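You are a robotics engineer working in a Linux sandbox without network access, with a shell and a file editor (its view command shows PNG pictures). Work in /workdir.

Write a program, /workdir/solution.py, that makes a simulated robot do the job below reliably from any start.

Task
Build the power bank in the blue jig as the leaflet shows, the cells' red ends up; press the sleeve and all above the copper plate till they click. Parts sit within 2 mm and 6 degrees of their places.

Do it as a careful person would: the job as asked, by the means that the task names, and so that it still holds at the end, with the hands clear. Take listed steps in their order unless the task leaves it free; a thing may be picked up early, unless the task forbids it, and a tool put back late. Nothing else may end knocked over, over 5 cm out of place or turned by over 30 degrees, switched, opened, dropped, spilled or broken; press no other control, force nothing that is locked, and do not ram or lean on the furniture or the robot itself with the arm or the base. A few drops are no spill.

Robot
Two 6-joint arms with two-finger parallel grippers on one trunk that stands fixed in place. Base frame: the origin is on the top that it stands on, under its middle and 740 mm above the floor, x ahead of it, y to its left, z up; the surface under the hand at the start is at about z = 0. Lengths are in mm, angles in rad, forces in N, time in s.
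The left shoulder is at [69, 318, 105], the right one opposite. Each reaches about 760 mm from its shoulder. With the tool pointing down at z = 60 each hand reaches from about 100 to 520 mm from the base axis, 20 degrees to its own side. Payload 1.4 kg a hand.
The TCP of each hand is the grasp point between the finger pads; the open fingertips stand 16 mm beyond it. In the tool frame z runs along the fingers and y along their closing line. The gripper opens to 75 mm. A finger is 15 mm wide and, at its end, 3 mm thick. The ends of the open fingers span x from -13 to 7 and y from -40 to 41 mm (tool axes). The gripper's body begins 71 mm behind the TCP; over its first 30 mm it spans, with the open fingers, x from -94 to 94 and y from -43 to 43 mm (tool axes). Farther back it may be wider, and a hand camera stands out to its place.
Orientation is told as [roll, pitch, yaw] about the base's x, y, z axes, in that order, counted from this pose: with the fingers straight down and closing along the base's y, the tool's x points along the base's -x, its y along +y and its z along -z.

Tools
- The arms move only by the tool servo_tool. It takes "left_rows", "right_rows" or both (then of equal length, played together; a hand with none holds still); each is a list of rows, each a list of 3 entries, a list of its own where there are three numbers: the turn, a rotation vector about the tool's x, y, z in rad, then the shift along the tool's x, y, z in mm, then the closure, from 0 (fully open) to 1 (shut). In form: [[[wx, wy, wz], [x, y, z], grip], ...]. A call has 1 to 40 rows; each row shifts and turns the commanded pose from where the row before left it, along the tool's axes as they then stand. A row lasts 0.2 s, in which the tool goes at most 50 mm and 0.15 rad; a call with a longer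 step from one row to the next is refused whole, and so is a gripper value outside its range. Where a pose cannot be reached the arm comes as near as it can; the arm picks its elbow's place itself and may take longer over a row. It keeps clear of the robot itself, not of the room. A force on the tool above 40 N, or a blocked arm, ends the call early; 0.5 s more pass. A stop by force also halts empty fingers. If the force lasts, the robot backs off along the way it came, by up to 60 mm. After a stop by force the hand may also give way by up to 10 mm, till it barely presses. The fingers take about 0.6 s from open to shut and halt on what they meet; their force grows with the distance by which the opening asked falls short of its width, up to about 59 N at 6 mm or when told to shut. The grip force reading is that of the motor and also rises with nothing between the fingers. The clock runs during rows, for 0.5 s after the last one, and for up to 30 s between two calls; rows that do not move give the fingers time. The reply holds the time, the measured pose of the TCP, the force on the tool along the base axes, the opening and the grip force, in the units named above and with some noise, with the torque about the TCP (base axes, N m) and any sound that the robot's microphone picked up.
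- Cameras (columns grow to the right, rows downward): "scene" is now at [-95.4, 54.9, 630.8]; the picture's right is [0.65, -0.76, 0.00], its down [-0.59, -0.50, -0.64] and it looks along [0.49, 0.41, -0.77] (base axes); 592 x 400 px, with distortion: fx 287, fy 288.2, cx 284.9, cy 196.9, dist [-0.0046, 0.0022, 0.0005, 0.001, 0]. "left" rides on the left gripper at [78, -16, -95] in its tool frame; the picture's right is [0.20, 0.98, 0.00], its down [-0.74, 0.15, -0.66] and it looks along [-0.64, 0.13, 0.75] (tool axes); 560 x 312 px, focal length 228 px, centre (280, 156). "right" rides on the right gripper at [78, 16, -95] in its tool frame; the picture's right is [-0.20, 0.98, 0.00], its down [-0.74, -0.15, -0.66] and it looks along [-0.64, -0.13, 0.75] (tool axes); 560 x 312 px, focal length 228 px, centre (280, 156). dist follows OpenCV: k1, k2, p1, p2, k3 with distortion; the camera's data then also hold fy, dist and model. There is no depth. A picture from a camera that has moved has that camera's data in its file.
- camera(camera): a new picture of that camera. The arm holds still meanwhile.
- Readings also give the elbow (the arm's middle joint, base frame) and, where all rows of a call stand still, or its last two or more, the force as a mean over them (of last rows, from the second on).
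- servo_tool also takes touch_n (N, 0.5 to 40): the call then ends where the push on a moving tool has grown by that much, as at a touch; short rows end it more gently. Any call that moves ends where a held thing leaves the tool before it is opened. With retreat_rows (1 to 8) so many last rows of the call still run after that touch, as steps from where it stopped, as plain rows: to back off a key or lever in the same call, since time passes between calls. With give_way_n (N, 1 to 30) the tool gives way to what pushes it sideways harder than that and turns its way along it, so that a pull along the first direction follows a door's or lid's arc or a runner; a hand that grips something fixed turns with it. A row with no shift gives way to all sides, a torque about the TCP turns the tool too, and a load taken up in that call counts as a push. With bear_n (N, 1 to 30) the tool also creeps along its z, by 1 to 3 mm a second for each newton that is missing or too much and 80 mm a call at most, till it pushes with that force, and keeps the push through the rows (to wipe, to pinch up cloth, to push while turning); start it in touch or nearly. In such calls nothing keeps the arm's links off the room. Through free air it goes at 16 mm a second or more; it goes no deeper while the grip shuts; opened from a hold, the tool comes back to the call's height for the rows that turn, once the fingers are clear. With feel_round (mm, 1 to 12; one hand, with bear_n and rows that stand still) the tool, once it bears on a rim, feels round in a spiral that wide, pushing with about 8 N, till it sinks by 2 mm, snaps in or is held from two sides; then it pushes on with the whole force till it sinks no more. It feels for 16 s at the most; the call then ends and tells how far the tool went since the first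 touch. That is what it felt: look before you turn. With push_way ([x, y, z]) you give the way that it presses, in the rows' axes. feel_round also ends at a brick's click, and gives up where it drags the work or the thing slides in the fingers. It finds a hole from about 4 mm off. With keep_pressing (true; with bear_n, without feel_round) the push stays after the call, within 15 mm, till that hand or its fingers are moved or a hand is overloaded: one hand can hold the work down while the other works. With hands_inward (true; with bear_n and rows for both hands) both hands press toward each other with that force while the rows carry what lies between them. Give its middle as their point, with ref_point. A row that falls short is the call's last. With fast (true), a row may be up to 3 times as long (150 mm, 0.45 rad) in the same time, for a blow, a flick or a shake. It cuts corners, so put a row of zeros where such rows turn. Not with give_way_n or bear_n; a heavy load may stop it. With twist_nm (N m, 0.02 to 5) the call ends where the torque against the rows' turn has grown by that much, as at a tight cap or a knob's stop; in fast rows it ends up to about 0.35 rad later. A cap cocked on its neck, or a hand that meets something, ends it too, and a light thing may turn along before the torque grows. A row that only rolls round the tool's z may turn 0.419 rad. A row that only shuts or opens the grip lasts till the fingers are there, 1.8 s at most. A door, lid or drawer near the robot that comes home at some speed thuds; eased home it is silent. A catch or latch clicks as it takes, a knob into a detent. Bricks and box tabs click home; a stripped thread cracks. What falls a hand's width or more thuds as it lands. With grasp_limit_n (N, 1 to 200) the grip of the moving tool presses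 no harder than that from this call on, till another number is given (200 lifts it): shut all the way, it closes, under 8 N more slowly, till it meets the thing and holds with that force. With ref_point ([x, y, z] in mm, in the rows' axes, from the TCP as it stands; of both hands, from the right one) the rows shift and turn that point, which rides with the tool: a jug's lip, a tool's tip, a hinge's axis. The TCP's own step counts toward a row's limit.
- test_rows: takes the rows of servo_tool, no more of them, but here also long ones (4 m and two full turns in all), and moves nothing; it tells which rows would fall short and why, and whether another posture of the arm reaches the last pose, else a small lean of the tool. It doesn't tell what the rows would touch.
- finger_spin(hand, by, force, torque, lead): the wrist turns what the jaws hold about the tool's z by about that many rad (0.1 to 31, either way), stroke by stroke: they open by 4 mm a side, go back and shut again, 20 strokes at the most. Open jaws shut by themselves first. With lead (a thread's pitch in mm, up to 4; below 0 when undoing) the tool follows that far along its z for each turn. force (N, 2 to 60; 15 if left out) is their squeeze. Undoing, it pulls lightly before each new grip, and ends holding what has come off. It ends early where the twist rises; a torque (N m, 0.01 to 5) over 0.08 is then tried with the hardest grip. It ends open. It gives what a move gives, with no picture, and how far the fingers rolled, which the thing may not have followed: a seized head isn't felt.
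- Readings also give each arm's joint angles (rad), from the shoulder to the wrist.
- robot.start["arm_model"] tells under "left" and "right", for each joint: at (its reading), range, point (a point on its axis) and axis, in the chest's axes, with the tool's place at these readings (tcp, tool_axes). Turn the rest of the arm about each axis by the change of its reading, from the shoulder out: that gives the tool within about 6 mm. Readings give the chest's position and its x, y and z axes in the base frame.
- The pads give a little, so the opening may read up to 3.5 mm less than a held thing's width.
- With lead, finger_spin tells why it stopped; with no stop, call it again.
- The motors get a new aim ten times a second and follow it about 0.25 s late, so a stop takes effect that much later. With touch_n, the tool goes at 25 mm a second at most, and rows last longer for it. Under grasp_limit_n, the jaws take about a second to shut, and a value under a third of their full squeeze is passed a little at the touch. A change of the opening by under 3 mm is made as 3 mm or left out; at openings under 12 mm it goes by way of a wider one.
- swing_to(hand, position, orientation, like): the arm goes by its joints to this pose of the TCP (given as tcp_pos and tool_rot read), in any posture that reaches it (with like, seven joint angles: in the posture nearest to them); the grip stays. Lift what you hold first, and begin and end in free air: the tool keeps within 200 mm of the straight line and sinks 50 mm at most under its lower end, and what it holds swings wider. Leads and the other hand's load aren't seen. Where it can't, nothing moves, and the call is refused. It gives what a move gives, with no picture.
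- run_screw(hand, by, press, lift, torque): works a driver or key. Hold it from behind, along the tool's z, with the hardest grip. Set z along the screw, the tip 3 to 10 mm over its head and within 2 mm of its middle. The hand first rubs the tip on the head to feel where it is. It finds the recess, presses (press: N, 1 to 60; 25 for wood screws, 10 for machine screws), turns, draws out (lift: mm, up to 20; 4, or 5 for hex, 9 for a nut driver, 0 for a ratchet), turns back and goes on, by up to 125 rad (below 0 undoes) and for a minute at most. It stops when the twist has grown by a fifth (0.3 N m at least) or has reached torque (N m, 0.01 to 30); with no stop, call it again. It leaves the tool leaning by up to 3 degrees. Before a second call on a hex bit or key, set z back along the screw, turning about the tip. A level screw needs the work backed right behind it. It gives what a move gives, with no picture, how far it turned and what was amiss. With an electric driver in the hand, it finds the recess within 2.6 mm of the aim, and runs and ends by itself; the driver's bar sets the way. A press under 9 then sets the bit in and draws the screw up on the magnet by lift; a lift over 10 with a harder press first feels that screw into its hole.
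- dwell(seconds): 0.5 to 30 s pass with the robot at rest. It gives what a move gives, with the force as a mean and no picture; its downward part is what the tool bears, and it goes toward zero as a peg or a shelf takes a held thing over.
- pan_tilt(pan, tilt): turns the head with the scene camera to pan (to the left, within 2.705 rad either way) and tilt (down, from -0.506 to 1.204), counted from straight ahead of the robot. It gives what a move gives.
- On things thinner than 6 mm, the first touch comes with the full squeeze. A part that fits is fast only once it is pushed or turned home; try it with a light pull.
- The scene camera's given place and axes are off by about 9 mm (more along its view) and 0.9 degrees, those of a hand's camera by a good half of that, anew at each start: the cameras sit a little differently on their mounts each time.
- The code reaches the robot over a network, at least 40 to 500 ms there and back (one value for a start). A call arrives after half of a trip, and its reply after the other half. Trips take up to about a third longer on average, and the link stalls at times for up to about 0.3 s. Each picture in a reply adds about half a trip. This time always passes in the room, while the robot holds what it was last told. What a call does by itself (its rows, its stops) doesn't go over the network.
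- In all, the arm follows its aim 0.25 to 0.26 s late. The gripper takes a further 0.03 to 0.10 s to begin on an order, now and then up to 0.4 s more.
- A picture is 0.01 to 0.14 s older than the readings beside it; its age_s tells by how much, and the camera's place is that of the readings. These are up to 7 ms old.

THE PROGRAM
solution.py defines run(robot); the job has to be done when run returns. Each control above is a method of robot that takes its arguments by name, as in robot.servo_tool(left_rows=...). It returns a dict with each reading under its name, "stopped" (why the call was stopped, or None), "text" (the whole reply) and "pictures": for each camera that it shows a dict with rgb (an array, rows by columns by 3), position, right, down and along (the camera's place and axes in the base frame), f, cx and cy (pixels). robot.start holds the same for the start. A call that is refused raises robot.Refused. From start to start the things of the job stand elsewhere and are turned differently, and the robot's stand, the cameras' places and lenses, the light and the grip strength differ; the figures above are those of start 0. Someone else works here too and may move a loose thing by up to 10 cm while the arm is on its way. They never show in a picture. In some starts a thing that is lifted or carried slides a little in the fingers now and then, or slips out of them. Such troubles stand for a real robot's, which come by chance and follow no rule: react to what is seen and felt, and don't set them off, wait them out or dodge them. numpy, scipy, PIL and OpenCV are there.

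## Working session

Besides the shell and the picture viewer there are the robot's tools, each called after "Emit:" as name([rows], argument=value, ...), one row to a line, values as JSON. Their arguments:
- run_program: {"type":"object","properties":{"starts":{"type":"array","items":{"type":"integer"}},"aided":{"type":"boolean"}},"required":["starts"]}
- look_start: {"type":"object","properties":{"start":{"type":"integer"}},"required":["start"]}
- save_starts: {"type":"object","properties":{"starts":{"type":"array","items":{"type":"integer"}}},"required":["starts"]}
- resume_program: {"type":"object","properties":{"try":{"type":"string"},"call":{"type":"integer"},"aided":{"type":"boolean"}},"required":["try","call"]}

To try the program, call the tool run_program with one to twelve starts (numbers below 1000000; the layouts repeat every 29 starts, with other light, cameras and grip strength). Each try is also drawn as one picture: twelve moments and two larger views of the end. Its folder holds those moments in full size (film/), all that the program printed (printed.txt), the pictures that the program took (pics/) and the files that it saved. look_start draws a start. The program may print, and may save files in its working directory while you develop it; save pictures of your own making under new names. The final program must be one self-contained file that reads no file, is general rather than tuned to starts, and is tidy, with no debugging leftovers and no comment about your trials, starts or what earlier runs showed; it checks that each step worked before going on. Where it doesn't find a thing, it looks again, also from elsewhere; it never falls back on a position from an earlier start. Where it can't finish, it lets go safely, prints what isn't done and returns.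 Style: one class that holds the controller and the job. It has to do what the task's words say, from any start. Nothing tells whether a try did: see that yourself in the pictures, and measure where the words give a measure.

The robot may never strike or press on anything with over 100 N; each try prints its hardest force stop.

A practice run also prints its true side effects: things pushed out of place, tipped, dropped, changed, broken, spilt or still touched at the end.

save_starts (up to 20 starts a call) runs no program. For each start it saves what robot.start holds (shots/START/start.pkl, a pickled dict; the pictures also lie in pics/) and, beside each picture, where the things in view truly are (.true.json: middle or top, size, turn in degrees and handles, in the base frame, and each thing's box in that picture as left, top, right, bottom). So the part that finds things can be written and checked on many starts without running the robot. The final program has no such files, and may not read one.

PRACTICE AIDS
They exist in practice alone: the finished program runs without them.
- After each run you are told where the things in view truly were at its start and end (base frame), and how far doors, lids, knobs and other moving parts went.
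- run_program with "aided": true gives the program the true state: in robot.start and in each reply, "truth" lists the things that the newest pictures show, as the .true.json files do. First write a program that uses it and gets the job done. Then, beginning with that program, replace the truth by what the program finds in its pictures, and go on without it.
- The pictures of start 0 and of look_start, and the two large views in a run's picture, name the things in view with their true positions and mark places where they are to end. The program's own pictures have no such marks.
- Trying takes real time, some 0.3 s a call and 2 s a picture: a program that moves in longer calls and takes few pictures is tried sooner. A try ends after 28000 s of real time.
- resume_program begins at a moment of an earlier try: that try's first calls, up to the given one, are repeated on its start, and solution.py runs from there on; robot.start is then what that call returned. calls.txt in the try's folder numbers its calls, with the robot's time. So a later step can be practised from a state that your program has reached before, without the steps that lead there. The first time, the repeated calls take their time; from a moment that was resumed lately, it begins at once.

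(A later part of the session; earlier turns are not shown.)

```bash
cd /workdir && cat src/30_motion.py src/45_plan.py
```

```text
    # ------------------------------------------------------------------ room

    @staticmethod
    def boxes_of(layers):
        """A shape as boxes: pose, half sizes, corner radius. A wide hollow leaves four walls."""
        hollow = [k for k in layers if k.kind == "hole" and k.length > 60 and k.low > 0]
        solids = [k for k in layers if k.kind == "solid"]
        for hole in hollow:
            body = solids.pop(0)
            end, side = (body.length - hole.length) / 2, (body.width - hole.width) / 2
            solids += [block("", end, body.width, 0, body.high, x) for x, _ in mirrored((body.length - end) / 2, 0)]
            solids += [block("", body.length, side, 0, body.high, 0, y) for _, y in mirrored(0, (body.width - side) / 2)]
        return [(pose((k.x, k.y, (k.low + k.high) / 2)), np.array([k.length, k.width, k.high - k.low]) / 2, k.corner)
                for k in solids]

    @staticmethod
    def rod(start, end, radius):
        along = unit(end - start)
        across = unit(np.cross(along, (0.1, 0.9, 0.4)))
        place = pose((start + end) / 2, np.c_[across, np.cross(along, across), along])
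        return place, np.array([radius, radius, norm(end - start) / 2 + radius]), radius

    def body_of(self, arm):
        """Boxes round an arm while it is parked."""
        points, _, tool = self.true_chain(arm, PARK)
        return [self.rod(points[k], points[k + 1], 48) for k in (1, 2, 3)] + [
            (tool @ pose((-20, 0, -135)), np.array([75, 75, 75]), 20),
            (tool @ pose((75, 0, -100)), np.array([25, 35, 25]), 0),
            (tool @ pose((-25, 0, -25)), np.array([35, 55, 42]), 0)]

    def fixtures(self, arm):
        """Boxes for the mast, the arms' posts, the other arm, the wall and the leaflets."""
        boxes = [(pose((0, 0, 350)), (35, 35, 350), 35), (pose((0, 0, 8)), (55, 55, 14), 55)] + self.walls
        for other in self.arms.values():
            boxes += [(pose(other.base + Z * 22), (38, 38, 22), 38), (pose(other.base + Z * 100), (52, 52, 58), 45)]
            boxes += [] if other is arm else self.body_of(other)
        return boxes

    @staticmethod
    def boxes(boxes):
        places, halves, corners = (np.array(column, float) for column in zip(*boxes))
        return Record(backs=np.linalg.inv(places), halves=halves, corners=corners)

    def obstacles(self, arm, skip=()):
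        """All that an arm has to keep off, but for the table, as arrays for `distances`."""
        return self.boxes(self.fixtures(arm) + [(thing.pose @ place, half, corner) for thing in self.things if thing not in skip
                                                for place, half, corner in self.models[thing.name].boxes])

    @staticmethod
    def distances(boxes, balls):
        """How near the balls (rows of centre and radius) come to each box that is in their range."""
        def measure(chosen, points):
            backs, corners = boxes.backs[chosen], boxes.corners[chosen, None]
            beyond = np.abs(points @ backs[:, :3, :3].transpose(0, 2, 1) + backs[:, None, :3, 3]) - boxes.halves[chosen, None]
            long, wide, high = beyond[..., 0] + corners, beyond[..., 1] + corners, beyond[..., 2]
            side = np.hypot(np.maximum(long, 0), np.maximum(wide, 0)) + np.minimum(np.maximum(long, wide), 0) - corners
            return np.hypot(np.maximum(side, 0), np.maximum(high, 0)) + np.minimum(np.maximum(side, high), 0)

        rough = measure(slice(None), balls[::12, :3]) - balls[::12, 3]
        near = rough.min(1) < 70
        return np.r_[(measure(near, balls[:, :3]) - balls[:, 3]).min(1, initial=99), 99]

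    @staticmethod
    def finger_points():
        """Points on one finger's skin, densest at the tip."""
        points = []
        for level in (16, 13, 9, 5, 0, -5, -11, -18, -26, -34, -42, -51, -60, -69):
            front, back, inner, outer = (np.interp(-level, -FINGER[:, 0], FINGER[:, k]) for k in range(1, 5))
            count = int((front - back) / (3.5 + (16 - level) / 7)) + 2
            points += [(x, y, level) for x in np.linspace(front, back, count) for y in (inner, outer)]
        return np.array(points)

    def balls_of(self, arm, joints, opening, load=None):
        """Balls that cover the forearm, the hand and its load, which is a name and a pose in the tool."""
        points, _, tool = self.true_chain(arm, joints)
        finger = self.skin + Y * opening / 2
        local = [finger, finger * (1, -1, 1)] + ([carry(load[1], self.models[load[0]].skin)] if load else [])
        fine = carry(tool, np.vstack(local))
        links = np.linspace(points[2], points[3], 6)
        axis = unit(np.cross(np.cross(points[3] - points[2], points[4] - points[3]), points[4] - points[3]))
        return np.vstack([np.c_[links, np.full(6, 45)], np.c_[points[4] + np.outer((-1, 0, 1), axis) * 45, [38] * 3],
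                          np.c_[carry(tool, PALM[:, :3]), PALM[:, 3]], np.c_[fine, np.zeros(len(fine))]])

    def room(self, arm, joints, boxes, floor=0.0):
        """The clearance of an arm, with its fingers and load as they are, at other readings."""
        balls = self.balls_of(arm, joints, arm.opening, arm.held)
        return min(self.distances(boxes, balls).min(), (balls[:, 2] - balls[:, 3]).min() - floor)

    def slop(self, arm):
        """How far the fingertips may be from where the calibration puts them."""
        levers = self.levers(arm, arm.joints, self.tool_at(arm, arm.joints)[:3, 3])[3:, :13]
        return 2 * np.trace(levers @ self.doubt[arm.slot:, arm.slot:][:13, :13] @ levers.T) ** 0.5

    def climb(self, arm, joints, height):
        """Readings that raise the hand till all of it is above a height, leaning it out where it must."""
        path, tool = [joints], self.tool_at(arm, joints)
        outward = unit((tool[:3, 3] - arm.base) * (1, 1, 0))
        lean = np.r_[np.cross(outward, Z) * 0.04, -1.5 * outward]
        while True:
            balls = self.balls_of(arm, path[-1], arm.opening, arm.held)
            missing = height - (balls[:, 2] - balls[:, 3]).min()
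            if missing < 1:
                return path
            tool = nudge(tool, np.r_[0, 0, 0, 0, 0, min(missing, 12)])
            leaned = (nudge(tool, lean * k) for k in range(8))
            tool = next((place for place in leaned if self.reach(arm, place, 0.01) is not None), None)
            if tool is None or len(path) > 25:
                return None
            path.append(self.reach(arm, tool, 0.01))

    @staticmethod
    def line(start, end):
        """Readings evenly spaced from one posture to another, the first left out."""
        count = int(np.abs((end - start) * (1, 1, 0.8, 0.6, 0.5, 0.5)).max() / 0.015) + 1
        return list(np.linspace(start, end, count + 1)[1:])

    def thin(self, arm, path, step):
        """As few readings of a path as keep each row under a step; the first is left out."""
        tools = [self.chain(arm, joints)[2] for joints in path]
        kept, last = [], tools[0]
        for joints, tool, following in zip(path[1:], tools[1:], tools[2:]):
            twist = gap(last, following)
            if max(norm(twist[:3]) * 320, norm(twist[3:])) > step:
                kept, last = kept + [joints], tool
        return kept + path[1:][-1:]

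    def route(self, arm, goal):
        """A free path to a posture: up, across above all loose things and down. None if there is none."""
        boxes, slop = self.obstacles(arm), min(self.slop(arm), 30)

        def free(path, margin, floor=-50.0):
            return all(self.room(arm, joints, boxes, floor) > margin for joints in path)

        for height in CRUISE + slop + np.array([12, 45, 80]):
            ends = [self.climb(arm, joints, height) for joints in (arm.joints, goal)]
            if None in ends or not all(free(end[1:], min(self.room(arm, end[0], boxes), 5) - 2) for end in ends):
                continue
            start, end = ends[0][-1], ends[1][-1]
            margin = min(6 + slop, *(self.room(arm, joints, boxes, CRUISE) - 1 for joints in (start, end)))
            for attempt in range(25):
                via = (start + end) / 2 + attempt ** 0.5 * self.chance.normal(0, 0.07, 6) * (1, 1, 1, 1, 1, 2)
                via = np.clip(via, JOINT_LOW + 0.03, JOINT_HIGH - 0.03)
                across = self.line(start, via) + self.line(via, end)
                if free(across[::-2], margin, CRUISE):
                    up, down = self.thin(arm, ends[0], 26), self.thin(arm, ends[1][::-1], 26)
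                    return up + up[-1:] + self.thin(arm, [start] + across, 42) + [end][:len(down)] + down
        return None

    # ------------------------------------------------------------------ motion

    def read(self, reply):
        for name, arm in self.arms.items():
            axes = Rotation.from_euler("xyz", reply[f"{name}_tool_rot"]).as_matrix() @ DOWN
            arm.told = pose(reply[f"{name}_tcp_pos"], axes)
            arm.joints, arm.opening = self.joints_for(arm, arm.told), reply[f"{name}_opening"]

    def servo(self, arm, rows, **options):
        rows = [[[float(k) for k in row[:3]], [float(k) for k in row[3:]], float(arm.grip)] for row in rows]
        reply = self.robot.servo_tool(**{f"{arm.name}_rows": rows}, **options)
        self.read(reply)
        if reply["stopped"] or "bear_n" in options:
            arm.goal, arm.slack, arm.trust = arm.joints, np.zeros(6), 1.0
        return reply

    def follow(self, arm, path, learn=True, **options):
        """Plays a path of readings, with commands that lead them by the joints' friction and sag.

        Returns whether it ran to its end."""
        rows, before = [], self.chain(arm, arm.goal + arm.slack + arm.sag)[2]
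        lag = arm.trust * (arm.goal - arm.joints) * learn
        arm.sag = arm.sag + lag
        arm.trust = 0.7 if np.abs(path[-1] - arm.goal).max() > 0.2 else max(0.2, arm.trust / (1 + arm.trust))
        for joints in path:
            arm.slack = np.clip(arm.slack + 2 * (joints - arm.goal), -FRICTION, FRICTION)
            arm.goal = joints
            twist = gap(before, self.chain(arm, joints + arm.slack + arm.sag)[2])
            count = int(max(norm(twist[:3]) / 0.148, norm(twist[3:]) / 49)) + 1
            for _ in range(count):
                rows.append((twist.reshape(2, 3) @ before[:3, :3]).ravel() / count)
                before = nudge(before, twist / count)
        return not any(self.servo(arm, rows[first:first + 40], **options)["stopped"] for first in range(0, len(rows), 40))

    def glide(self, arm, tool, step=10.0, **options):
        """Takes the tool straight to a true pose; False if that is out of reach or it is stopped."""
        start = self.tool_at(arm, arm.goal)
        twist = gap(start, tool)
        count = int(max(norm(twist[:3]) * 150, norm(twist[3:])) / step) + 1
        path = [self.reach(arm, nudge(start, twist * k / count), 0.0) for k in range(1, count + 1)]
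        return all(joints is not None for joints in path) and self.follow(arm, path, **options)

    def set_fingers(self, arm, opening, **options):
        arm.grip = float(np.clip(1 - opening / 75, 0, 1))
        return self.servo(arm, np.zeros((1, 6)), **options)

    def travel(self, arm, goal):
        """Takes the arm to a posture by a free path; False if there is none or it is stopped."""
        path = self.route(arm, goal)
        return path is not None and self.follow(arm, path)

    def park(self, arm):
        if np.abs(arm.joints - PARK).max() > 0.05 and not (arm.studied and self.travel(arm, PARK)):
            self.follow(arm, self.thin(arm, [arm.joints] + self.line(arm.joints, PARK), 42))


    # ------------------------------------------------------------------ planning

    @staticmethod
    def lying(thing):
        return thing.pose[2, 2] < 0.5

    def spins(self, name, place):
        """The poses in which a part is the same as in this one and a hand can close on it level."""
        turns = PARTS[name].turns or (24 if place[2, 2] > 0.97 else 2)
        spins = [place @ flat(0, 0, 0, 2 * np.pi * k / turns) for k in range(turns)]
        if name == "button" and place[2, 2] < 0.5:
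            spins += [spin @ pose(Z * self.models[name].top, DOWN) for spin in spins]
        return spins

    def grasps(self, thing):
        """The ways to hold a part: the tool's pose on it, the width held and what speaks against it."""
        part, lying = PARTS[thing.name], self.lying(thing)
        tip = self.models[thing.name].top / 2 - 5.5 if lying else part.tip
        holds = [(flat(0, 0, tip, np.pi / 2 * (thing.name == "port cover")), part.width, 0)]
        if thing.name == "bottom cap":
            holds += [(flat(0, y, 2.5), 5, 12) for y in (-25.5, 25.5)]
        if part.turns == 1:
            holds += [(flat(0, 0, tip, np.pi), part.width, 0)]
        tilts = {50: 0, 57: 0, 65: 3} if lying else {0: 0, 8: 0.5, 16: 2, 24: 5, 32: 10}
        grasps = []
        for (place, width, cost), (tilt, more) in itertools.product(holds, tilts.items()):
            for angle in np.radians(sorted({-tilt, tilt})):
                tool = place @ pose(Z * 6 * abs(np.sin(angle)), turn(Y * angle) @ DOWN) @ pose(-TIP)
                grasps.append(Record(tool=tool, width=width, cost=cost + more * (1 + (part.level > 0))))
        return sorted(grasps, key=lambda grasp: grasp.cost)

    def strain(self, arm, tool, rise):
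        """What speaks against an arm's being at a pose and rising straight from it."""
        postures = [self.reach(arm, raised(tool, height), 0.03) for height in (-4, rise)]
        if postures[0] is None or postures[1] is None:
            return np.inf
        margins = np.minimum(postures - JOINT_LOW, JOINT_HIGH - postures).min(0)
        return 10 * np.maximum(0.25 - margins, 0).sum() + norm(tool[:3, 3] - arm.base) / 150 + abs(postures[0][5])

    def clearance(self, arm, tool, opening, boxes, heights):
        """The least room of the empty hand at some heights over a pose."""
        rooms = []
        for joints in (self.reach(arm, raised(tool, height), 0.0) for height in heights):
            if joints is not None:
                balls = self.balls_of(arm, joints, opening)
                rooms += [self.distances(boxes, balls).min(), (balls[:, 2] - balls[:, 3] + 5 * (balls[:, 3] == 0)).min() - 2]
        return min(rooms, default=-99)

    def cheapest(self, arm, places, grasp, rise, weigh):
        """The best of a part's poses for a grasp, by their cost, the arm's strain and a dearer weighing."""
        offers = [(cost + self.strain(arm, place @ grasp.tool, rise), place) for cost, place in places]
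        best = Record(cost=np.inf)
        for cost, place in sorted(offers, key=lambda offer: offer[0]):
            if cost < best.cost:
                more, opening = weigh(place @ grasp.tool)
                if cost + more < best.cost:
                    best = Record(cost=cost + more, place=place, opening=opening)
        return best

    def weigh_pick(self, arm, tool, width, boxes):
        """What speaks against bringing open fingers down round a width, and the best opening for it."""
        rooms = {}
        for opening in (min(width + extra, 75) for extra in (17, 11, 7)):
            rooms[opening] = self.clearance(arm, tool, opening, boxes, (2.5, 10, 25, 55))
            if not -7 < rooms[opening] < (opening - width) / 2 - 3.5:
                break
        opening = max(rooms, key=rooms.get)
        return (0.6 * max(6 - rooms[opening], 0) ** 2 if rooms[opening] > 1 else np.inf), opening

    def stop_over(self, arm, tool, width, boxes):
        """How far over a pose the hand has to stay for its fingers to be free of all that stands there."""
        heights = (height for height in np.r_[0:8:1.0, 8:25:2.0]
                   if self.clearance(arm, tool, width + 3, boxes, (height + 0.5,)) > 0.3)
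        return next(heights, np.inf)

    def weigh_put(self, arm, tool, width, boxes, slack):
        """What speaks against letting go of a part at most `slack` over its place, and the opening for it."""
        height = self.stop_over(arm, tool, width, boxes)
        room = self.clearance(arm, tool, width + 7, boxes, height + np.array([4, 15, 40])) if height <= slack else -1
        return (0.3 * height + 0.4 * max(4 - room, 0) ** 2 if room > 0.5 else np.inf), width + 7

    def plan(self, thing, targets, rise, slack, arms=None):
        """The best arm, grasp and pair of poses to take a part to one of some targets, or None."""
        best = Record(cost=np.inf)
        for arm in arms or self.arms.values():
            boxes, without = self.obstacles(arm), self.obstacles(arm, [thing])
            starts = [(sum(6 for name, tool in self.failures if name == arm.name and norm(gap(tool, place) * (30, 30, 30, 1, 1, 1)) < 12), place)
                      for place in self.spins(thing.name, thing.pose)]
            for grasp in self.grasps(thing):
                cost = grasp.cost + (arm is not self.busy)
                if cost + 2 < best.cost:
                    pick = self.cheapest(arm, starts, grasp, 15, lambda tool: self.weigh_pick(arm, tool, grasp.width, boxes))
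                    if cost + pick.cost + 1 < best.cost:
                        put = self.cheapest(arm, targets, grasp, rise, lambda tool: self.weigh_put(arm, tool, grasp.width, without, slack))
                        if cost + pick.cost + put.cost < best.cost:
                            best = Record(cost=cost + pick.cost + put.cost, arm=arm, grasp=grasp, pick=pick, put=put)
        return best if best.cost < np.inf else None

    def built(self, name):
        return next(thing for thing in self.things if thing.built and thing.name == name)

    def seat_of(self, name, hole=(0, 0, 0)):
        return self.built(PARTS[name].on).pose @ pose(np.add(PARTS[name].seat, hole))

    def stack_top(self):
        return max(thing.pose[2, 3] + self.models[thing.name].top for thing in self.stack)

    def plan_seating(self, thing, seat):
        """A plan that takes a part straight to its seat, or None."""
        if self.lying(thing):
            return None
        rise = max(self.stack_top() - seat[2, 3] if thing.name in ("cell", "sleeve") else 0, PARTS[thing.name].entry) + 10
        targets = [(0, place) for place in self.spins(thing.name, seat)]
        return self.plan(thing, targets, rise, max(PARTS[thing.name].entry - 1.5, 0))
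```

```bash
cd /workdir && cat src/40_survey.py
```

```text
    # ------------------------------------------------------------------ things

    def add(self, name, place, loft=0.3, wobble=0.0, built=False, free=100.0):
        """Enters a thing, with the doubt in its height, tilt and place. Records compare by their number."""
        self.count += 1
        self.things.append(Record(number=self.count, name=name, pose=place, level=place[2, 3], loft=loft,
                                  wobble=wobble, free=free, proof=1.0, built=built, slot=None, looks=0))
        return self.things[-1]

    def middle(self, thing):
        return carry(thing.pose, Z * self.models[thing.name].top / 2)

    def around(self, thing=None):
        """The other things, as shapes that may hide one."""
        posts = [("post", pose(place)) for place in [np.zeros(3)] + [arm.base for arm in self.arms.values()]]
        return posts + [(other.name, other.pose) for other in self.things if other is not thing and other.name not in ("tray", "foot")]

    def missing(self):
        """The names of the parts of which too few are known for sure."""
        names = [thing.name for thing in self.things if thing.proof >= SURE]
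        return [name for name in PARTS if names.count(name) < (len(HOLES) if name == "cell" else 1)]

    def loose(self, name=None):
        return [thing for thing in self.things if not thing.built and name in (None, thing.name)]

    def tall(self):
        """The names of the loose parts that could be in the hand's way wherever someone puts them."""
        return [thing.name for thing in self.loose() if self.models[thing.name].top > 20]

    def look(self, arm):
        view = self.view_of(arm.name, self.robot.camera(camera=arm.name)["pictures"][arm.name])
        view.joints, view.opening = self.joints_for(arm, view.told @ inverse(arm.mount)), arm.opening
        arm.joints = view.joints
        self.place_view(view)
        self.mask_fingers(view)
        return view

    def shows(self, view, point, limit=360):
        pixel, ray = self.project(view, point), point - view.pose[:3, 3]
        inside = (pixel > -15).all() and (pixel < np.array(view.free.shape[::-1]) + 15).all()
        return inside and norm(ray) < limit and ray @ view.pose[:3, 2] > 40

    def sight(self, view, thing, least=3.0):
        """Looks for a known thing in a view, as far round its place as that is in doubt."""
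        parts, doubt = [(thing.name, np.eye(4))], self.doubt_in(view, thing)
        reach = 2.5 * np.sqrt(np.diag(doubt)[3:].max())
        others = self.before(view, parts, thing.pose, self.around(thing), reach)
        first, widths = thing.pose, (2, 1, 0.6)
        if max(reach, least) > 3:
            swing = 0 if self.models[thing.name].radius < 15 else min(2.5 * doubt[2, 2] ** 0.5, 0.25)
            doubt = doubt + spread(0, least / 2, least / 2, 0)
            first = self.locate(view, parts, first, doubt, np.clip(reach, least, 70), swing, others).pose
            widths = (3, 2, 1, 0.6) if reach > 20 else widths
        found = self.grade(view, parts, self.fit(view, parts, thing.pose, doubt, others, first, widths), others)
        nearness = np.clip((400 - norm(self.middle(thing) - view.pose[:3, 3])) / 170, 0, 1)
        found.proof = max(found.quality - self.models[thing.name].fair, -0.2) * nearness * np.clip(2 * found.share - 0.7, 0, 1)
        return found

    def review(self, view, things):
        """Sights things in a view; what it confirms gains proof and serves the calibration."""
        for thing in things:
            if self.shows(view, self.middle(thing)):
                found = self.sight(view, thing, 20 if thing.name == "foot" else 3)
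                self.say("  sight", thing.name, thing.number, found.score, found.fill, found.quality, found.share, gap(thing.pose, found.pose)[2:] * [57, 1, 1, 1])
                thing.proof = min(thing.proof + found.proof * (not thing.built), 1.0)
                if (found.share > 0.4 or found.count > 60) and found.quality > self.models[thing.name].fair + 0.03:
                    self.note(view, thing, found)
                elif found.share > 0.5 and not thing.built:
                    view.denied.append(thing)
                if thing.proof < 0:
                    self.things.remove(thing)
        if view.seen:
            self.calibrate()
            self.place_view(view)

    def cover(self, view, mask, points, margin=2):
        """Blanks the hull of some points in a mask of the view."""
        points = points[(points - view.pose[:3, 3]) @ view.pose[:3, 2] > 15]
        if len(points) > 2:
            hull = cv2.convexHull(np.int32(np.rint(self.project(view, points))))
            cv2.fillConvexPoly(mask, hull, 0)
            cv2.polylines(mask, [hull], True, 0, 2 * margin)

    def unexplained(self, view, name, colour):
        """A mask of where in a view a patch of a colour may tell of another part of one kind."""
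        mask, corners = view.free.copy(), np.array(list(itertools.product((-1, 1), repeat=3)))
        for place, half, _ in self.fixtures(self.arms[view.camera]) if colour in NEUTRAL else ():
            if max(half) < 400:
                edges = np.linspace(corners * (1, 1, -1), corners, 8).reshape(-1, 3)
                self.cover(view, mask, carry(place, edges * half * (0.85, 0.85, 1)), 0)
        for thing in self.things:
            model = self.models[thing.name]
            rival = thing.name != name and model.radius * model.top < 300 and not thing.built
            solid = thing.name not in BEARERS or thing.name == "foot" and colour == "black"
            if solid and thing.proof >= SURE and not rival and thing not in view.denied:
                self.cover(view, mask, carry(thing.pose, model.skin))
        return mask

    def blobs(self, view, colour, mask, least=6):
        """The pixels of each patch of a colour, the largest first."""
        patches = np.uint8(self.colour_map(view, colour) > 0.6) & mask
        if colour == "grey":
            patches = cv2.morphologyEx(patches, cv2.MORPH_OPEN, np.ones((7, 7)))
        count, labels, stats, _ = cv2.connectedComponentsWithStats(patches)
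        large = sorted((k for k in range(1, count) if stats[k, 4] >= least), key=lambda k: -stats[k, 4])
        return [np.argwhere(labels == k)[:, ::-1] for k in large[:40]]

    def tipped(self, name, point, yaw, tilt=np.pi / 2):
        """The pose of a round part that rests with its middle over a point and its top tilted toward a yaw."""
        model = self.models[name]
        height = (model.half[0] - 1) * np.sin(tilt) + model.top / 2 * np.cos(tilt)
        return flat(*point, yaw) @ pose(Z * height, turn(Y * tilt)) @ pose(-Z * model.top / 2)

    def guesses(self, view, name, blob, height):
        """The poses that a patch suggests for a part, each with how far to search in yaw."""
        part = PARTS[name]
        spot = self.unproject(view, blob.mean(0), part.level + height)[:2]
        points = np.array([self.unproject(view, pixel, part.level + min(height, 9))[:2] for pixel in blob[::len(blob) // 60 + 1]])
        axis, centre = np.linalg.eigh(np.cov(points.T))[1][:, 1], (*points.mean(0), 0)
        yaw = np.arctan2(axis[1], axis[0])
        if part.turns:
            yaw -= np.pi / 2 * (name == "port cover")
            swing = np.pi / 2 if height > 15 else 0.35
            return [(flat(*spot, part.level, yaw + k * np.pi), swing) for k in range(3 - part.turns)]
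        places = [flat(*spot)]
        if height < 40:
            places += [self.tipped(name, centre, yaw + k * np.pi / 5) for k in range(0, 10, 5 if name == "cell" else 1)]
        if name == "indicator":
            places += [self.tipped(name, centre, k * np.pi / 3, 0.6) for k in range(6)]
        return [(place, 0) for place in places]

    def on_table(self, point):
        return (-60 < point[0] < self.jig.pose[0, 3] + 340 and -400 < point[1] - self.jig.pose[1, 3] < 560
                and self.distances(self.boxes(self.walls), np.r_[point[:2], 5, 0][None]).min() > -8)

    def discover(self, view, name):
        """Looks for more parts of one kind in the unexplained parts of a view."""
        part, model = PARTS[name], self.models[name]
        for colour, height, size in part.cues:
            mask = self.unexplained(view, name, colour)
            for blob in self.blobs(view, colour, mask):
                spot = self.unproject(view, blob.mean(0), part.level + height)
                ray = spot - view.pose[:3, 3]
                extent = np.sqrt(len(blob) * (unit(ray) @ view.pose[:3, 2]) ** 3) * norm(ray) / view.f
                if not (0.5 < extent / size < 1.7 and norm(ray) < 330 and self.on_table(spot)) or self.lookup(mask, blob).mean() < 0.5:
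                    continue
                self.try_out(view, name, self.guesses(view, name, blob, height), 4 if model.radius < 15 else 10 + height / 3, mask)

    def try_out(self, view, name, guesses, reach, mask):
        """Fits the most promising guesses at a part and claims the best of them."""
        model, parts = self.models[name], [(name, np.eye(4))]
        small = model.radius < 15 and name != "cell"
        loft, wobble = (4.0, 4.0) if small else (1.0 if PARTS[name].level else 0.3, 0.0)
        others = self.before(view, parts, guesses[0][0], self.around(), 40)
        others = [other for other in others if other[0] != name or norm(gap(other[1], guesses[0][0])[3:]) > 12]
        offers = [offer for place, swing in guesses
                  for offer in self.search(view, parts, place, reach, swing, others)[:3 if swing else 1]]
        fits = [self.grade(view, parts, self.fit(view, parts, place, spread(wobble + 0.3, 20, 10, loft + 0.7), others), others)
                for score, place in sorted(offers, key=lambda offer: -offer[0])[:4] if score > 0.15]
        fits = sorted((found for found in fits if found.share > 0.6), key=lambda found: -found.quality)
        self.say("  guess", name, [(round(float(f.quality), 2), f.pose[:3, 3].round(), float(f.pose[2, 2].round(1))) for f in fits[:2]])
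        for found in fits[:3]:
            if found.quality > max(model.fair + 0.05, 0.8 * fits[0].quality) and self.claim(name, found.pose, loft, wobble):
                self.cover(view, mask, carry(found.pose, model.skin))

    def rested(self, name, place, level):
        """The pose on a level support that is nearest to a fitted one."""
        tilt = np.arccos(np.clip(place[2, 2], -1, 1))
        if tilt < (0.42 if name == "indicator" else 0.9):
            return flat(*place[:2, 3], level, yaw_of(place))
        middle = carry(place, Z * self.models[name].top / 2)
        return self.tipped(name, (*middle[:2], level), np.arctan2(place[1, 2], place[0, 2]), tilt if tilt < 0.9 else np.pi / 2)

    def weigh(self, thing):
        """A thing's fits in all kept views that show it, and the proof that they add up to."""
        fits = [(view, self.sight(view, thing)) for view in self.views if self.shows(view, self.middle(thing))]
        return fits, sum(found.proof for _, found in fits)

    def clash(self, first, second):
        """Whether two things would take up the same room."""
        small, large = sorted((first, second), key=lambda thing: self.models[thing.name].radius)
        if large.name == "tray" and small.name != "tray" or large.name in BEARERS and self.models[small.name].radius < 15:
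            return False
        model = self.models[large.name]
        beyond = np.abs(carry(inverse(large.pose), self.middle(small)) - Z * model.top / 2) - np.r_[model.half, model.top / 2 + 10]
        return beyond.max() < 0.4 * min(self.models[small.name].half)

    def claim(self, name, place, loft, wobble):
        """Enters a newly fitted part, unless the kept views deny it or favour another in its room."""
        known = self.things
        thing = self.add(name, self.rested(name, place, PARTS[name].level), loft, wobble)
        rivals = [other for other in known[:-1] if self.clash(thing, other)]
        self.things = rest = [other for other in known[:-1] if other not in rivals]
        fits, proof = self.weigh(thing)
        if proof < 0.03 or any(other.built or self.weigh(other)[1] > proof - 0.02 for other in rivals):
            self.things = known[:-1]
            return False
        self.things, thing.proof = rest + [thing], min(proof, 1.0)
        for other in rivals:
            other.proof = -1
        for view, found in fits:
            if found.proof > 0:
                self.note(view, thing, found)
        self.calibrate(1)
        self.say("  NEW", name, thing.number, proof, self.middle(thing), thing.pose[2, 2], [(o.name, o.number) for o in rivals])
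        return True

    def scan(self, view):
        """Takes from a view all that it tells of the arm's errors and of the things on the table."""
        things = [thing for thing in self.things if thing not in self.stack[1:]]
        for large in (True, False):
            self.review(view, [thing for thing in things if (self.models[thing.name].radius > 30) == large])
        self.views = self.views[-24:] + [view]
        self.interest *= 1 - 0.85 * self.coverage(view, self.table, True)
        for name in sorted({*self.missing(), *self.tall(), *(thing.name for thing in view.denied)}, key=lambda name: -self.models[name].radius * self.models[name].top):
            self.discover(view, name)
        for kept in self.views:
            self.place_view(kept)
        for first, second in itertools.combinations(self.things, 2):
            if first.name == second.name and min(first.proof, second.proof) >= 0 and not second.built and self.clash(first, second):
                weaker = min(first, second, key=lambda thing: thing.proof + thing.built)
                weaker.proof = -1
                self.things.remove(weaker)

    # ------------------------------------------------------------------ survey

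    def find_jig(self, views):
        fits = []
        for view in views:
            for blob in self.blobs(view, "blue", view.free, 250)[:6]:
                place = self.unproject(view, blob.mean(0), 10)
                if 100 < place[0] < 450:
                    fits.append(self.locate(view, [("jig", np.eye(4))], flat(*place[:2], 0, -np.pi / 2),
                                            spread(1, 10, 20, 8), 25, 0.2))
        best = max(fits, key=lambda found: found.score * found.share, default=None)
        if best is None or best.score < 0.25:
            return None
        return self.add("jig", flat(*best.pose[:2, 3], 0, yaw_of(best.pose)), 0.1, built=True)

    def find_walls(self, views, margin):
        """Boxes for the wall at the table's left end and for the leaflets that lean at its back."""
        x, y = self.jig.pose[:2, 3]
        ahead, across = np.arange(x + 170, x + 400, 2.0), np.arange(y - 1000, y + 800, 4.0)
        grid = np.dstack([*np.meshgrid(ahead, across, indexing="ij"), np.zeros((len(ahead), len(across)))])
        maps = {colour: np.max([cv2.remap(self.colour_map(view, colour), np.float32(self.project(view, grid)), None, cv2.INTER_LINEAR)
                                for view in views], 0) > 0.5 for colour in ("paper", "wood")}
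        wall = max(across[maps["wood"].mean(0) > 0.3].max(initial=0), y + 450)
        boxes = [(pose((0, wall - margin + 500, 0)), (2000, 500, 2000), 0)]
        paper = cv2.morphologyEx(np.uint8(maps["paper"] & (across < wall - 30)), cv2.MORPH_OPEN, np.ones((2, 2)))
        count, labels, stats, _ = cv2.connectedComponentsWithStats(cv2.morphologyEx(paper, cv2.MORPH_CLOSE, np.ones((9, 9))))
        for label in np.flatnonzero((stats[:, 2] > 40) & (stats[:, 1] + stats[:, 3] == len(ahead)) & (np.arange(count) > 0)):
            hull = cv2.convexHull(np.argwhere(labels == label)[:, ::-1])
            sheet = cv2.fillConvexPoly(np.zeros_like(paper), hull, 1) > 0
            foot = np.where(sheet.any(0), ahead[sheet.argmax(0)], np.inf)
            front = foot < np.percentile(foot[sheet.any(0)], 25) + 14
            slope, offset = np.polyfit(across[front], foot[front], 1)
            low, high = across[front][[0, -1]]
            place = flat(offset + slope * (low + high) / 2, (low + high) / 2, 0, -slope) @ pose(axes=turn(Y * LEAFLET_LEAN))
            boxes.append((place @ pose((60 - margin, 0, 140)), (60, (high - low) / 2 + margin + 5, 200), 0))
        return boxes

    def viewpoint(self, arm, target, distance):
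        """A random posture, or None, from which the camera has a point in front of the fingers."""
        outward = unit((target - arm.base) * (1, 1, 0))
        spot = carry(self.mount_of(arm), unit(np.array([0, -0.28, 1])) * distance)
        yaw, lean, roll = self.chance.uniform((-1.7, -0.3, -0.25), (1.7, 0.8, 0.25))
        axes = turn(np.cross(outward, Z) * lean) @ turn(outward * roll) @ turn(Z * (np.arctan2(*outward[1::-1]) + yaw)) @ DOWN
        return self.reach(arm, pose(target - axes @ spot, axes), 0.08)

    def sight_fingers(self, view):
        free, view.free = view.free, np.ones_like(view.free)
        parts, doubt = [("fingers", np.eye(4))], spread(0.8, 0.8, 6, 6)
        fits = [self.fit(view, parts, view.tool, doubt, first=first, widths=(3, 2, 1, 0.6))
                for _, first in self.search(view, parts, view.tool, 14, 0, axes=view.pose[:3, :3])]
        found, view.free = max(fits, key=lambda found: found.score), free
        if found.score > 0.5:
            self.note(view, None, found)

    def study(self, arm):
        """Calibrates an arm on pictures of the jig and of its own fingers, which it returns."""
        views, target = [], self.jig.pose[:3, 3]
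        for distance in (330, 270, 230, 200, 200):
            boxes, margin = self.obstacles(arm), min(self.slop(arm), 45) + 8
            postures = []
            for extra in np.repeat(np.arange(0, 200, 20), 60):
                joints = self.viewpoint(arm, target, distance + extra)
                if joints is not None and self.room(arm, joints, boxes, CRUISE - 5) > margin:
                    postures.append(joints)
                    if len(postures) == (25 if views else 1):
                        break
            postures.sort(key=lambda joints: -min([norm((joints - view.joints) * (2, 1, 1, 1, 2, 0.6)) for view in views] + [9]))
            if any(self.travel(arm, joints) for joints in postures[:4]):
                views.append(self.look(arm))
                self.learn(views[-1])
        arm.last, arm.studied = views[-1], True
        return views

    def learn(self, view):
        self.sight_fingers(view)
        found = self.sight(view, self.jig)
        if found.quality > 0.27 and found.share > 0.4:
            self.note(view, self.jig, found)
        self.calibrate(3)

    def rescan(self, view):
        """Scans a view that was taken before its arm was calibrated."""
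        self.place_view(view)
        self.mask_fingers(view)
        view.seen[:] = [seen for seen in view.seen if not seen.thing]
        self.sightings = [sighting for sighting in self.sightings if sighting.seen]
        self.scan(view)

    def coverage(self, view, points, exact=False):
        """How well a view shows each point of the table, from 0 to 1; exactly, with what hides them."""
        rays = points - view.pose[:3, 3]
        pixels = self.project(view, points)
        shown = ((pixels > 12) & (pixels < np.array(view.free.shape[::-1]) - 12)).all(1)
        shown &= (self.lookup(view.free, pixels) > 0) & (-rays[:, 2] > 0.5 * norm(rays)) & (rays @ view.pose[:3, 2] > 50)
        for name, place in self.around() if exact else ():
            if self.models[name].radius > 30 and self.models[name].top > 20:
                chosen = shown & (norm(points[:, :2] - place[:2, 3]) > 20)
                shown[chosen] = ~self.hides(name, place, view.pose[:3, 3], points[chosen])
        return shown * np.clip((360 - norm(rays)) / 130, 0, 1)


    def best_views(self, arm, points, interest):
        """The postures of an arm that show most of what is of interest, each with its worth."""
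        boxes, offers = self.obstacles(arm), []
        for target in points[self.chance.choice(len(points), 300, p=interest / interest.sum())]:
            joints = self.viewpoint(arm, target, self.chance.uniform(170, 280))
            if joints is not None:
                view = Record(pose=self.tool_at(arm, joints) @ self.mount_of(arm), f=arm.last.f, centre=arm.last.centre, free=arm.last.free)
                offers.append((self.coverage(view, points) @ interest, joints, view))
        offers.sort(key=lambda offer: -offer[0])
        free = (offer for offer in offers if self.room(arm, offer[1], boxes, CRUISE - 10) > 10)
        return [(self.coverage(view, points, True) @ interest, arm, joints) for _, joints, view in itertools.islice(free, 6)]

    def use(self, arm):
        """Parks the other arm."""
        for other in self.arms.values():
            if other is not arm:
                self.park(other)
        self.busy = arm

    def explore(self, names, limit=40):
        """Looks at the least known parts of the table until no part of these names is missing."""
        for _ in range(limit):
            if not set(names) & set(self.missing()):
                break
            doubtful = [thing for thing in self.loose() if thing.proof < SURE and thing.name in self.missing()]
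            points = np.vstack([self.table] + [self.middle(thing) + Z * self.models[thing.name].top / 4 for thing in doubtful])
            interest = np.r_[self.interest, [(20 + 200 * thing.proof) * 0.5 ** thing.looks for thing in doubtful]] + 1e-6
            offers = [offer for arm in self.arms.values() for offer in self.best_views(arm, points, interest)]
            for worth, arm, joints in sorted(offers, key=lambda offer: -offer[0] * (1.5 if offer[1] is self.busy else 1)):
                self.use(arm)
                if self.travel(arm, joints):
                    break
            view = self.look(self.busy)
            self.say("explore", self.busy.name, worth, self.interest.sum(), self.missing(), [(t.name, round(float(t.proof), 2)) for t in doubtful])
            for thing in doubtful:
                thing.looks += self.coverage(view, self.middle(thing)[None])[0]
            self.scan(view)
        return not set(names) & set(self.missing())

    def anchor(self, scenes, margin):
        """Gives the scene camera's views their poses by the large known things, and finds the walls anew."""
        parts = [(thing.name, inverse(self.jig.pose) @ thing.pose) for thing in self.things if self.models[thing.name].radius > 30]
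        for view in scenes:
            found = self.locate(view, parts, self.jig.pose, spread(1, 1, 12, 10), 30, 0.0)
            found = self.fit(view, parts, self.jig.pose, spread(1, 1, 12, 10), first=found.pose)
            self.say("anchor", found.score, gap(self.jig.pose, found.pose) * [57, 57, 57, 1, 1, 1])
            if found.score > 0.25:
                view.pose = self.jig.pose @ inverse(found.pose) @ view.pose
        self.walls = self.find_walls(scenes, margin)

    def find_furniture(self, scenes):
        """Enters the rack beside the jig and the tray under the plates, which low fingers could meet."""
        found = max((self.locate(view, [("rack", np.eye(4))], self.jig.pose @ flat(-185, 15), spread(0.3, 20, 50, 0.5), 80, 0.4, self.around())
                     for view in scenes), key=lambda found: found.score * found.share)
        self.say("rack", found.score, found.quality, found.pose[:3, 3])
        if found.score > 0.35:
            self.add("rack", self.rested("rack", found.pose, 0), built=True)
        for plate in self.loose("copper plate")[:1]:
            yaw = wrap(yaw_of(plate.pose) + np.pi / 2, np.pi) - np.pi / 2
            self.add("tray", flat(*plate.pose[:2, 3], 0, yaw) @ flat(35, 0), built=True)

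    def survey(self):
        """Finds the jig, calibrates both arms and finds all parts; False if there is no jig."""
        for arm in self.arms.values():
            self.park(arm)
        scenes = []
        for pans in ((0.55, -0.45), (0.1, 1.0, -0.9)):
            for pan in pans if not self.jig else ():
                self.robot.pan_tilt(pan=pan, tilt=0.95)
                scenes.append(self.view_of("scene", self.robot.camera(camera="scene")["pictures"]["scene"]))
            self.jig = self.jig or self.find_jig(scenes)
        if not self.jig:
            return False
        x, y = self.jig.pose[:2, 3]
        self.walls = self.find_walls(scenes, 25)
        self.table = np.array([(a, b, 10) for a in np.arange(-15, x + 300, 15) for b in np.arange(y - 370, y + 520, 15) if self.on_table((a, b))], float)
        self.interest = np.exp(-norm(self.table - (x + 40, y + 40, 10)) / 400)
        views = []
        for arm in sorted(self.arms.values(), key=lambda arm: -norm(arm.base - self.jig.pose[:3, 3])):
            self.use(arm)
            views += self.study(arm)
        for arm in self.arms.values():
            self.add("foot", pose(arm.base), 0.5, built=True, free=0.01)
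        for view in views[::-1]:
            self.rescan(view)
        self.anchor(scenes, 8)
        self.explore(PARTS)
        self.anchor(scenes, 3)
        self.find_furniture(scenes)
        return True
```

```bash
cd /workdir && cat src/50_hands.py src/60_job.py src/90_run.py dev/mixin.py tools/build.py
```

```text
    # ------------------------------------------------------------------ picking

    def hover(self, arm, tool, height=CRUISE + 6):
        """Takes the hand over a pose, with all of it and of its load above a height."""
        joints = self.reach(arm, tool, 0.0)
        path = joints is not None and self.climb(arm, joints, height)
        return bool(path) and self.travel(arm, path[-1])

    def sink(self, arm, tool, **options):
        """Takes the tool down to a pose, along the way on which it would climb from there."""
        joints, now = self.reach(arm, tool, 0.0), self.tool_at(arm, arm.goal)
        if joints is None:
            return False
        balls = self.balls_of(arm, arm.goal, arm.opening, arm.held)
        path = self.climb(arm, joints, (balls[:, 2] - balls[:, 3]).min() - 6) or [joints]
        return self.follow(arm, self.line(arm.goal, path[-1])[1:-1:3] + path[::-1], **options)

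    def rise(self, arm, height=CRUISE + 6):
        path = self.climb(arm, arm.joints, height)
        return bool(path) and (len(path) == 1 or self.follow(arm, path[1:], learn=False))

    def spot(self, view, thing):
        """The resting pose of a loose part as a view shows it, or None if it is not there."""
        found = self.sight(view, thing)
        self.say("  spot", thing.name, found.quality, found.share, gap(thing.pose, found.pose) * [57, 57, 57, 1, 1, 1])
        self.show(view, [found], "spot " + thing.name)
        if found.quality < self.models[thing.name].fair:
            return None
        rest = self.rested(thing.name, found.pose, 0)
        level = carry(found.pose, Z * self.models[thing.name].top / 2)[2] - carry(rest, Z * self.models[thing.name].top / 2)[2]
        return raised(rest, level if level > 3.5 else min(level, 0.5))

    def pick(self, thing, plan):
        """Takes a part into the hand and lifts it; False if it is not held."""
        arm, grasp = plan.arm, plan.grasp
        spin, tool = inverse(thing.pose) @ plan.pick.place, plan.pick.place @ grasp.tool
        self.use(arm)
        self.set_fingers(arm, plan.pick.opening)
        if not self.hover(arm, tool):
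            return False
        view = self.look(arm)
        self.scan(view)
        for height in (22, 0):
            place = self.spot(view, thing) if thing in self.things else None
            if place is None:
                return False
            tool = place @ spin @ grasp.tool
            if height and self.tool_at(arm, arm.joints)[2, 3] - tool[2, 3] > 45:
                self.sink(arm, raised(tool, height))
                view = self.look(arm)
        self.glide(arm, raised(tool, 8), 6)
        self.glide(arm, tool, 3)
        self.say("  at grasp", gap(tool, self.tool_at(arm, arm.joints)) * [57, 57, 57, 1, 1, 1])
        self.set_fingers(arm, 0, grasp_limit_n=30 if PARTS[thing.name].level else 45)
        if not -4.5 < arm.opening - grasp.width < 2:
            self.set_fingers(arm, plan.pick.opening)
            self.rise(arm)
            return False
        held = inverse(self.tool_at(arm, arm.joints)) @ place @ spin
        planned = inverse(grasp.tool)
        arm.held = thing.name, pose(np.where(Y, planned[:3, 3], held[:3, 3]), planned[:3, :3])
        self.things.remove(thing)
        self.views = []
        return self.rise(arm)

    # ------------------------------------------------------------------ seating

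    def sight_load(self, view, arm):
        """Measures how the held part sits in the hand."""
        name, held = arm.held
        parts, doubt = [(name, inverse(pose(TIP)) @ held)], np.diag(np.r_[np.radians([0.6, 2.5, 0.6]), 1.5, 0.6, 1.5] ** 2)
        axes = np.kron(np.eye(2), view.tool[:3, :3])
        found = self.grade(view, parts, self.fit(view, parts, view.tool @ pose(TIP), axes @ doubt @ axes.T, widths=(3, 2, 1, 0.6)))
        self.say("  load", name, found.score, found.quality, found.count, gap(pose(TIP), inverse(view.tool) @ found.pose) * [57, 57, 57, 1, 1, 1])
        arm.held = name, inverse(view.tool) @ found.pose @ parts[0][1]
        return found

    def sight_stack(self, view, thing, others):
        """The pose of one part of the stack as a view shows it: first by the whole stack, then by itself."""
        back = inverse(self.jig.pose)
        parts = [(part.name, back @ part.pose) for part in self.stack]
        others = others + self.before(view, parts, self.jig.pose, [(other.name, other.pose) for other in self.loose()], 5)
        whole = self.fit(view, parts, self.jig.pose, self.doubt_in(view, self.jig) + spread(0.1, 0.3, 0.7, 0.3), others, widths=(3, 2, 1, 0.6))
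        others += [(part.name, whole.pose @ back @ part.pose) for part in self.stack if part is not thing]
        start = whole.pose @ back @ thing.pose
        own = self.fit(view, [(thing.name, np.eye(4))], start, spread(0.1, 0.5, 0.6, 0.2), others)
        self.say("  stack", whole.score, whole.count, gap(self.jig.pose, whole.pose) * [57, 57, 57, 1, 1, 1], thing.name, own.score, own.count, gap(start, own.pose) * [57, 57, 57, 1, 1, 1])
        return whole, own

    def aim(self, arm, offset):
        """The tool's pose that puts the held part at an offset from the part that guides it, by a new picture."""
        view, name = self.look(arm), arm.held[0]
        load = self.sight_load(view, arm)
        whole, own = self.sight_stack(view, self.built(PARTS[name].on), [(name, view.tool @ arm.held[1])])
        self.show(view, [load, whole], "aim " + name)
        return own.pose @ offset @ inverse(arm.held[1])

    def seat(self, plan, seat):
        """Brings the held part to its seat and lets go."""
        arm, name = plan.arm, plan.arm.held[0]
        part, support = PARTS[name], self.built(PARTS[name].on)
        offset = seat @ plan.spin
        tool = support.pose @ offset @ inverse(arm.held[1])
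        above = max(self.stack_top() + 8 - (support.pose @ offset)[2, 3], part.entry + 15)
        if not self.hover(arm, raised(tool, above)):
            return False
        tool = self.aim(arm, offset)
        self.sink(arm, raised(tool, part.entry + 4))
        for _ in range(3):
            tool = self.aim(arm, offset)
            miss = gap(self.tool_at(arm, arm.joints), tool)
            self.say("  miss", miss * [57, 57, 57, 1, 1, 1])
            if norm(miss[3:5]) < 0.6:
                break
            self.glide(arm, raised(tool, part.entry + 3))
        self.mark("aimed " + name)
        stop = min(self.stop_over(arm, tool, plan.grasp.width, self.obstacles(arm)), part.entry - 1.5)
        self.glide(arm, raised(tool, stop - 2), 2.5)
        miss = gap(tool, self.tool_at(arm, arm.joints))
        self.say("  down", stop, miss * [57, 57, 57, 1, 1, 1])
        if miss[5] > max(stop + 1.5, part.entry - 1.5) or part.click:
            self.servo(arm, np.zeros((2, 6)), bear_n=20 if part.click else 8, feel_round=3, push_way=(-tool[2, :3]).tolist())
            self.say("  felt", gap(tool, self.tool_at(arm, arm.joints)) * [57, 57, 57, 1, 1, 1])
        self.show(self.look(arm), [], "in " + name)
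        self.set_fingers(arm, plan.put.opening)
        arm.held = None
        self.stack.append(self.add(name, support.pose @ offset, built=True))
        self.rise(arm, self.stack_top() + 12)
        view = self.look(arm)
        whole, own = self.sight_stack(view, self.stack[-1], [])
        self.show(view, [own], "check " + name)
        self.stack[-1].pose = self.jig.pose @ inverse(whole.pose) @ own.pose
        return True

    # ------------------------------------------------------------------ the job

    def mount(self, name, hole):
        for _ in range(3):
            seat = self.seat_of(name, hole)
            things = sorted((t for t in self.loose(name) if t.proof >= SURE), key=lambda thing: norm(thing.pose[:3, 3] - seat[:3, 3]))
            for thing in things:
                plan = self.plan_seating(thing, seat)
                if plan:
                    break
            else:
                self.say("NO PLAN", name)
                return False
            plan.spin = inverse(seat) @ plan.put.place
            self.say("PLAN", name, plan.arm.name, plan.cost, thing.pose[:3, 3], plan.grasp.tool[:3, 2], plan.pick.opening)
            if self.pick(thing, plan):
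                return self.seat(plan, pose(np.add(PARTS[name].seat, hole)))
        return False

    def build(self):
        if not self.jig:
            self.survey()
            self.stack = [self.jig]
            self.say([(t.name, self.middle(t).round().tolist(), round(float(t.proof), 2)) for t in self.things])
            self.robot.pan_tilt(pan=float(np.arctan2(self.jig.pose[1, 3], self.jig.pose[0, 3])), tilt=1.1)
            self.mark("surveyed")
        steps = [(name, hole) for name in PARTS for hole in (HOLES if name == "cell" else [(0, 0, 0)])]
        for name, hole in steps[len(self.stack) - 1:globals().get("UPTO", 99)]:
            if not self.mount(name, hole):
                break
            self.mark("built " + name)


def run(robot):
    PowerBank(robot).build()


# ---- dev only
import pickle, time, os, traceback
np.set_printoptions(precision=2, suppress=True, linewidth=200)
class Tap:
    def __init__(s, robot): s.r = robot; s.start = robot.start; s.Refused = robot.Refused; s.log = [('start', {}, robot.start)]; s.n = globals().get('CALL0', 0); s.pic = 0; s.out = open('log.txt', 'w')
    def __getattr__(s, name):
        def f(**kw):
            r = getattr(s.r, name)(**kw); s.n += 1; s.log.append((name, kw, r))
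            if name == 'camera': s.pic += 1; print('   #%d PIC %d %s' % (s.n, s.pic, kw['camera']), file=s.out, flush=True)
            if name == 'servo_tool':
                h = 'left' if 'left_rows' in kw else 'right'; o = {k: v for k, v in kw.items() if 'rows' not in k}
                odd = {k: v for k, v in r.items() if not k.startswith(('left_', 'right_', 'chest', 'head', 'text', 'clock', 'pictures', 'stopped', 'truth')) and 'allow a turn' not in k and 'stops so far' not in k}
                if r['stopped'] or odd or o: print('   #%d %s n=%d %s pos %s F %s op %s %s %s' % (s.n, h[0], len(kw[h + '_rows']), o, r[h + '_tcp_pos'], r[h + '_force'], r[h + '_opening'], r['stopped'] or '', odd or ''), file=s.out, flush=True)
            return r
        return f
def _say(self, *a): print(*[round(float(x), 2) if isinstance(x, (float, np.floating)) else x for x in a], file=self.robot.out, flush=True)
PowerBank.say = _say
def _mark(self, tag):
    d = {k: v for k, v in self.__dict__.items() if k not in ('robot', 'models', 'say')}
    for a in self.arms.values():
        if a.last: a.last.maps = {}
    d['views'] = []
    pickle.dump(d, open('state_%d.pkl' % self.robot.n, 'wb')); self.say('== MARK', self.robot.n, tag, 'cpu %.0f' % time.process_time(), 'wall %.0f' % (time.time() - T0))
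PowerBank.mark = _mark
def _show(self, view, fits, title):
    im = (255 * np.clip(view.image / 235, 0, 1) ** .75).astype(np.uint8)[..., ::-1]; sc = 2
    im = cv2.resize(im, None, fx=sc, fy=sc, interpolation=cv2.INTER_CUBIC)
    for f, col in zip(fits, ((0, 255, 0), (255, 255, 0), (0, 255, 255))):
        for p, w in zip(f.seen.pixels, f.pull) if f.count else ():
            cv2.circle(im, tuple(np.rint(((p + .5) * sc - .5) * 16).astype(int)), 10, col if w > .25 else (255, 0, 255), -1, cv2.LINE_AA, 4)
    im = im[::-1, ::-1].copy(); cv2.putText(im, '%d %s' % (self.robot.n, title), (263, 20), 0, .6, (0, 255, 255))
    os.makedirs('show', exist_ok=True); cv2.imwrite('show/%03d.png' % self.robot.n, im)
PowerBank.show = _show
def run(robot):
    global T0
    T0 = time.time(); tap = Tap(robot)
    if globals().get('STATE'): tap.start = pickle.load(open('/workdir/shots/11/start.pkl', 'rb'))
    job = PowerBank(tap)
    try:
        if globals().get('STATE'):
            job.__dict__.update(pickle.load(open(STATE, 'rb')))
        job.build()
    except Exception:
        print(traceback.format_exc()[-1200:]); traceback.print_exc(file=tap.out)
    pickle.dump(tap.log, open('log.pkl', 'wb')); job.mark('end')
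"""build.py [final] [resume=RUN:CALL] [extra.py]"""
import sys,glob
s=''.join(open(f).read() for f in sorted(glob.glob('/workdir/src/[0-9]*.py')))
a=sys.argv[1:]
if 'final' in a:
    import re
    s=re.sub(r'(?m)^ *self\.(say|mark|show)\(.*\n','',s)
else:
    s+=open('/workdir/dev/mixin.py').read()
    for o in a:
        if o.startswith('resume='):
            r,c=o[7:].split(':');s+=f"\nSTATE={glob.glob('/workdir/runs/'+r+'*')[0]+'/state_'+c+'.pkl'!r};CALL0={c}\n"
        if o.startswith('upto='): s+=f'\nUPTO={o[5:]}\n'
        if o.endswith('.py'): s+='\n'+open(o).read()
open('/workdir/solution.py','w').write(s);compile(s,'s','exec');print(len(s.splitlines()),'lines')
```

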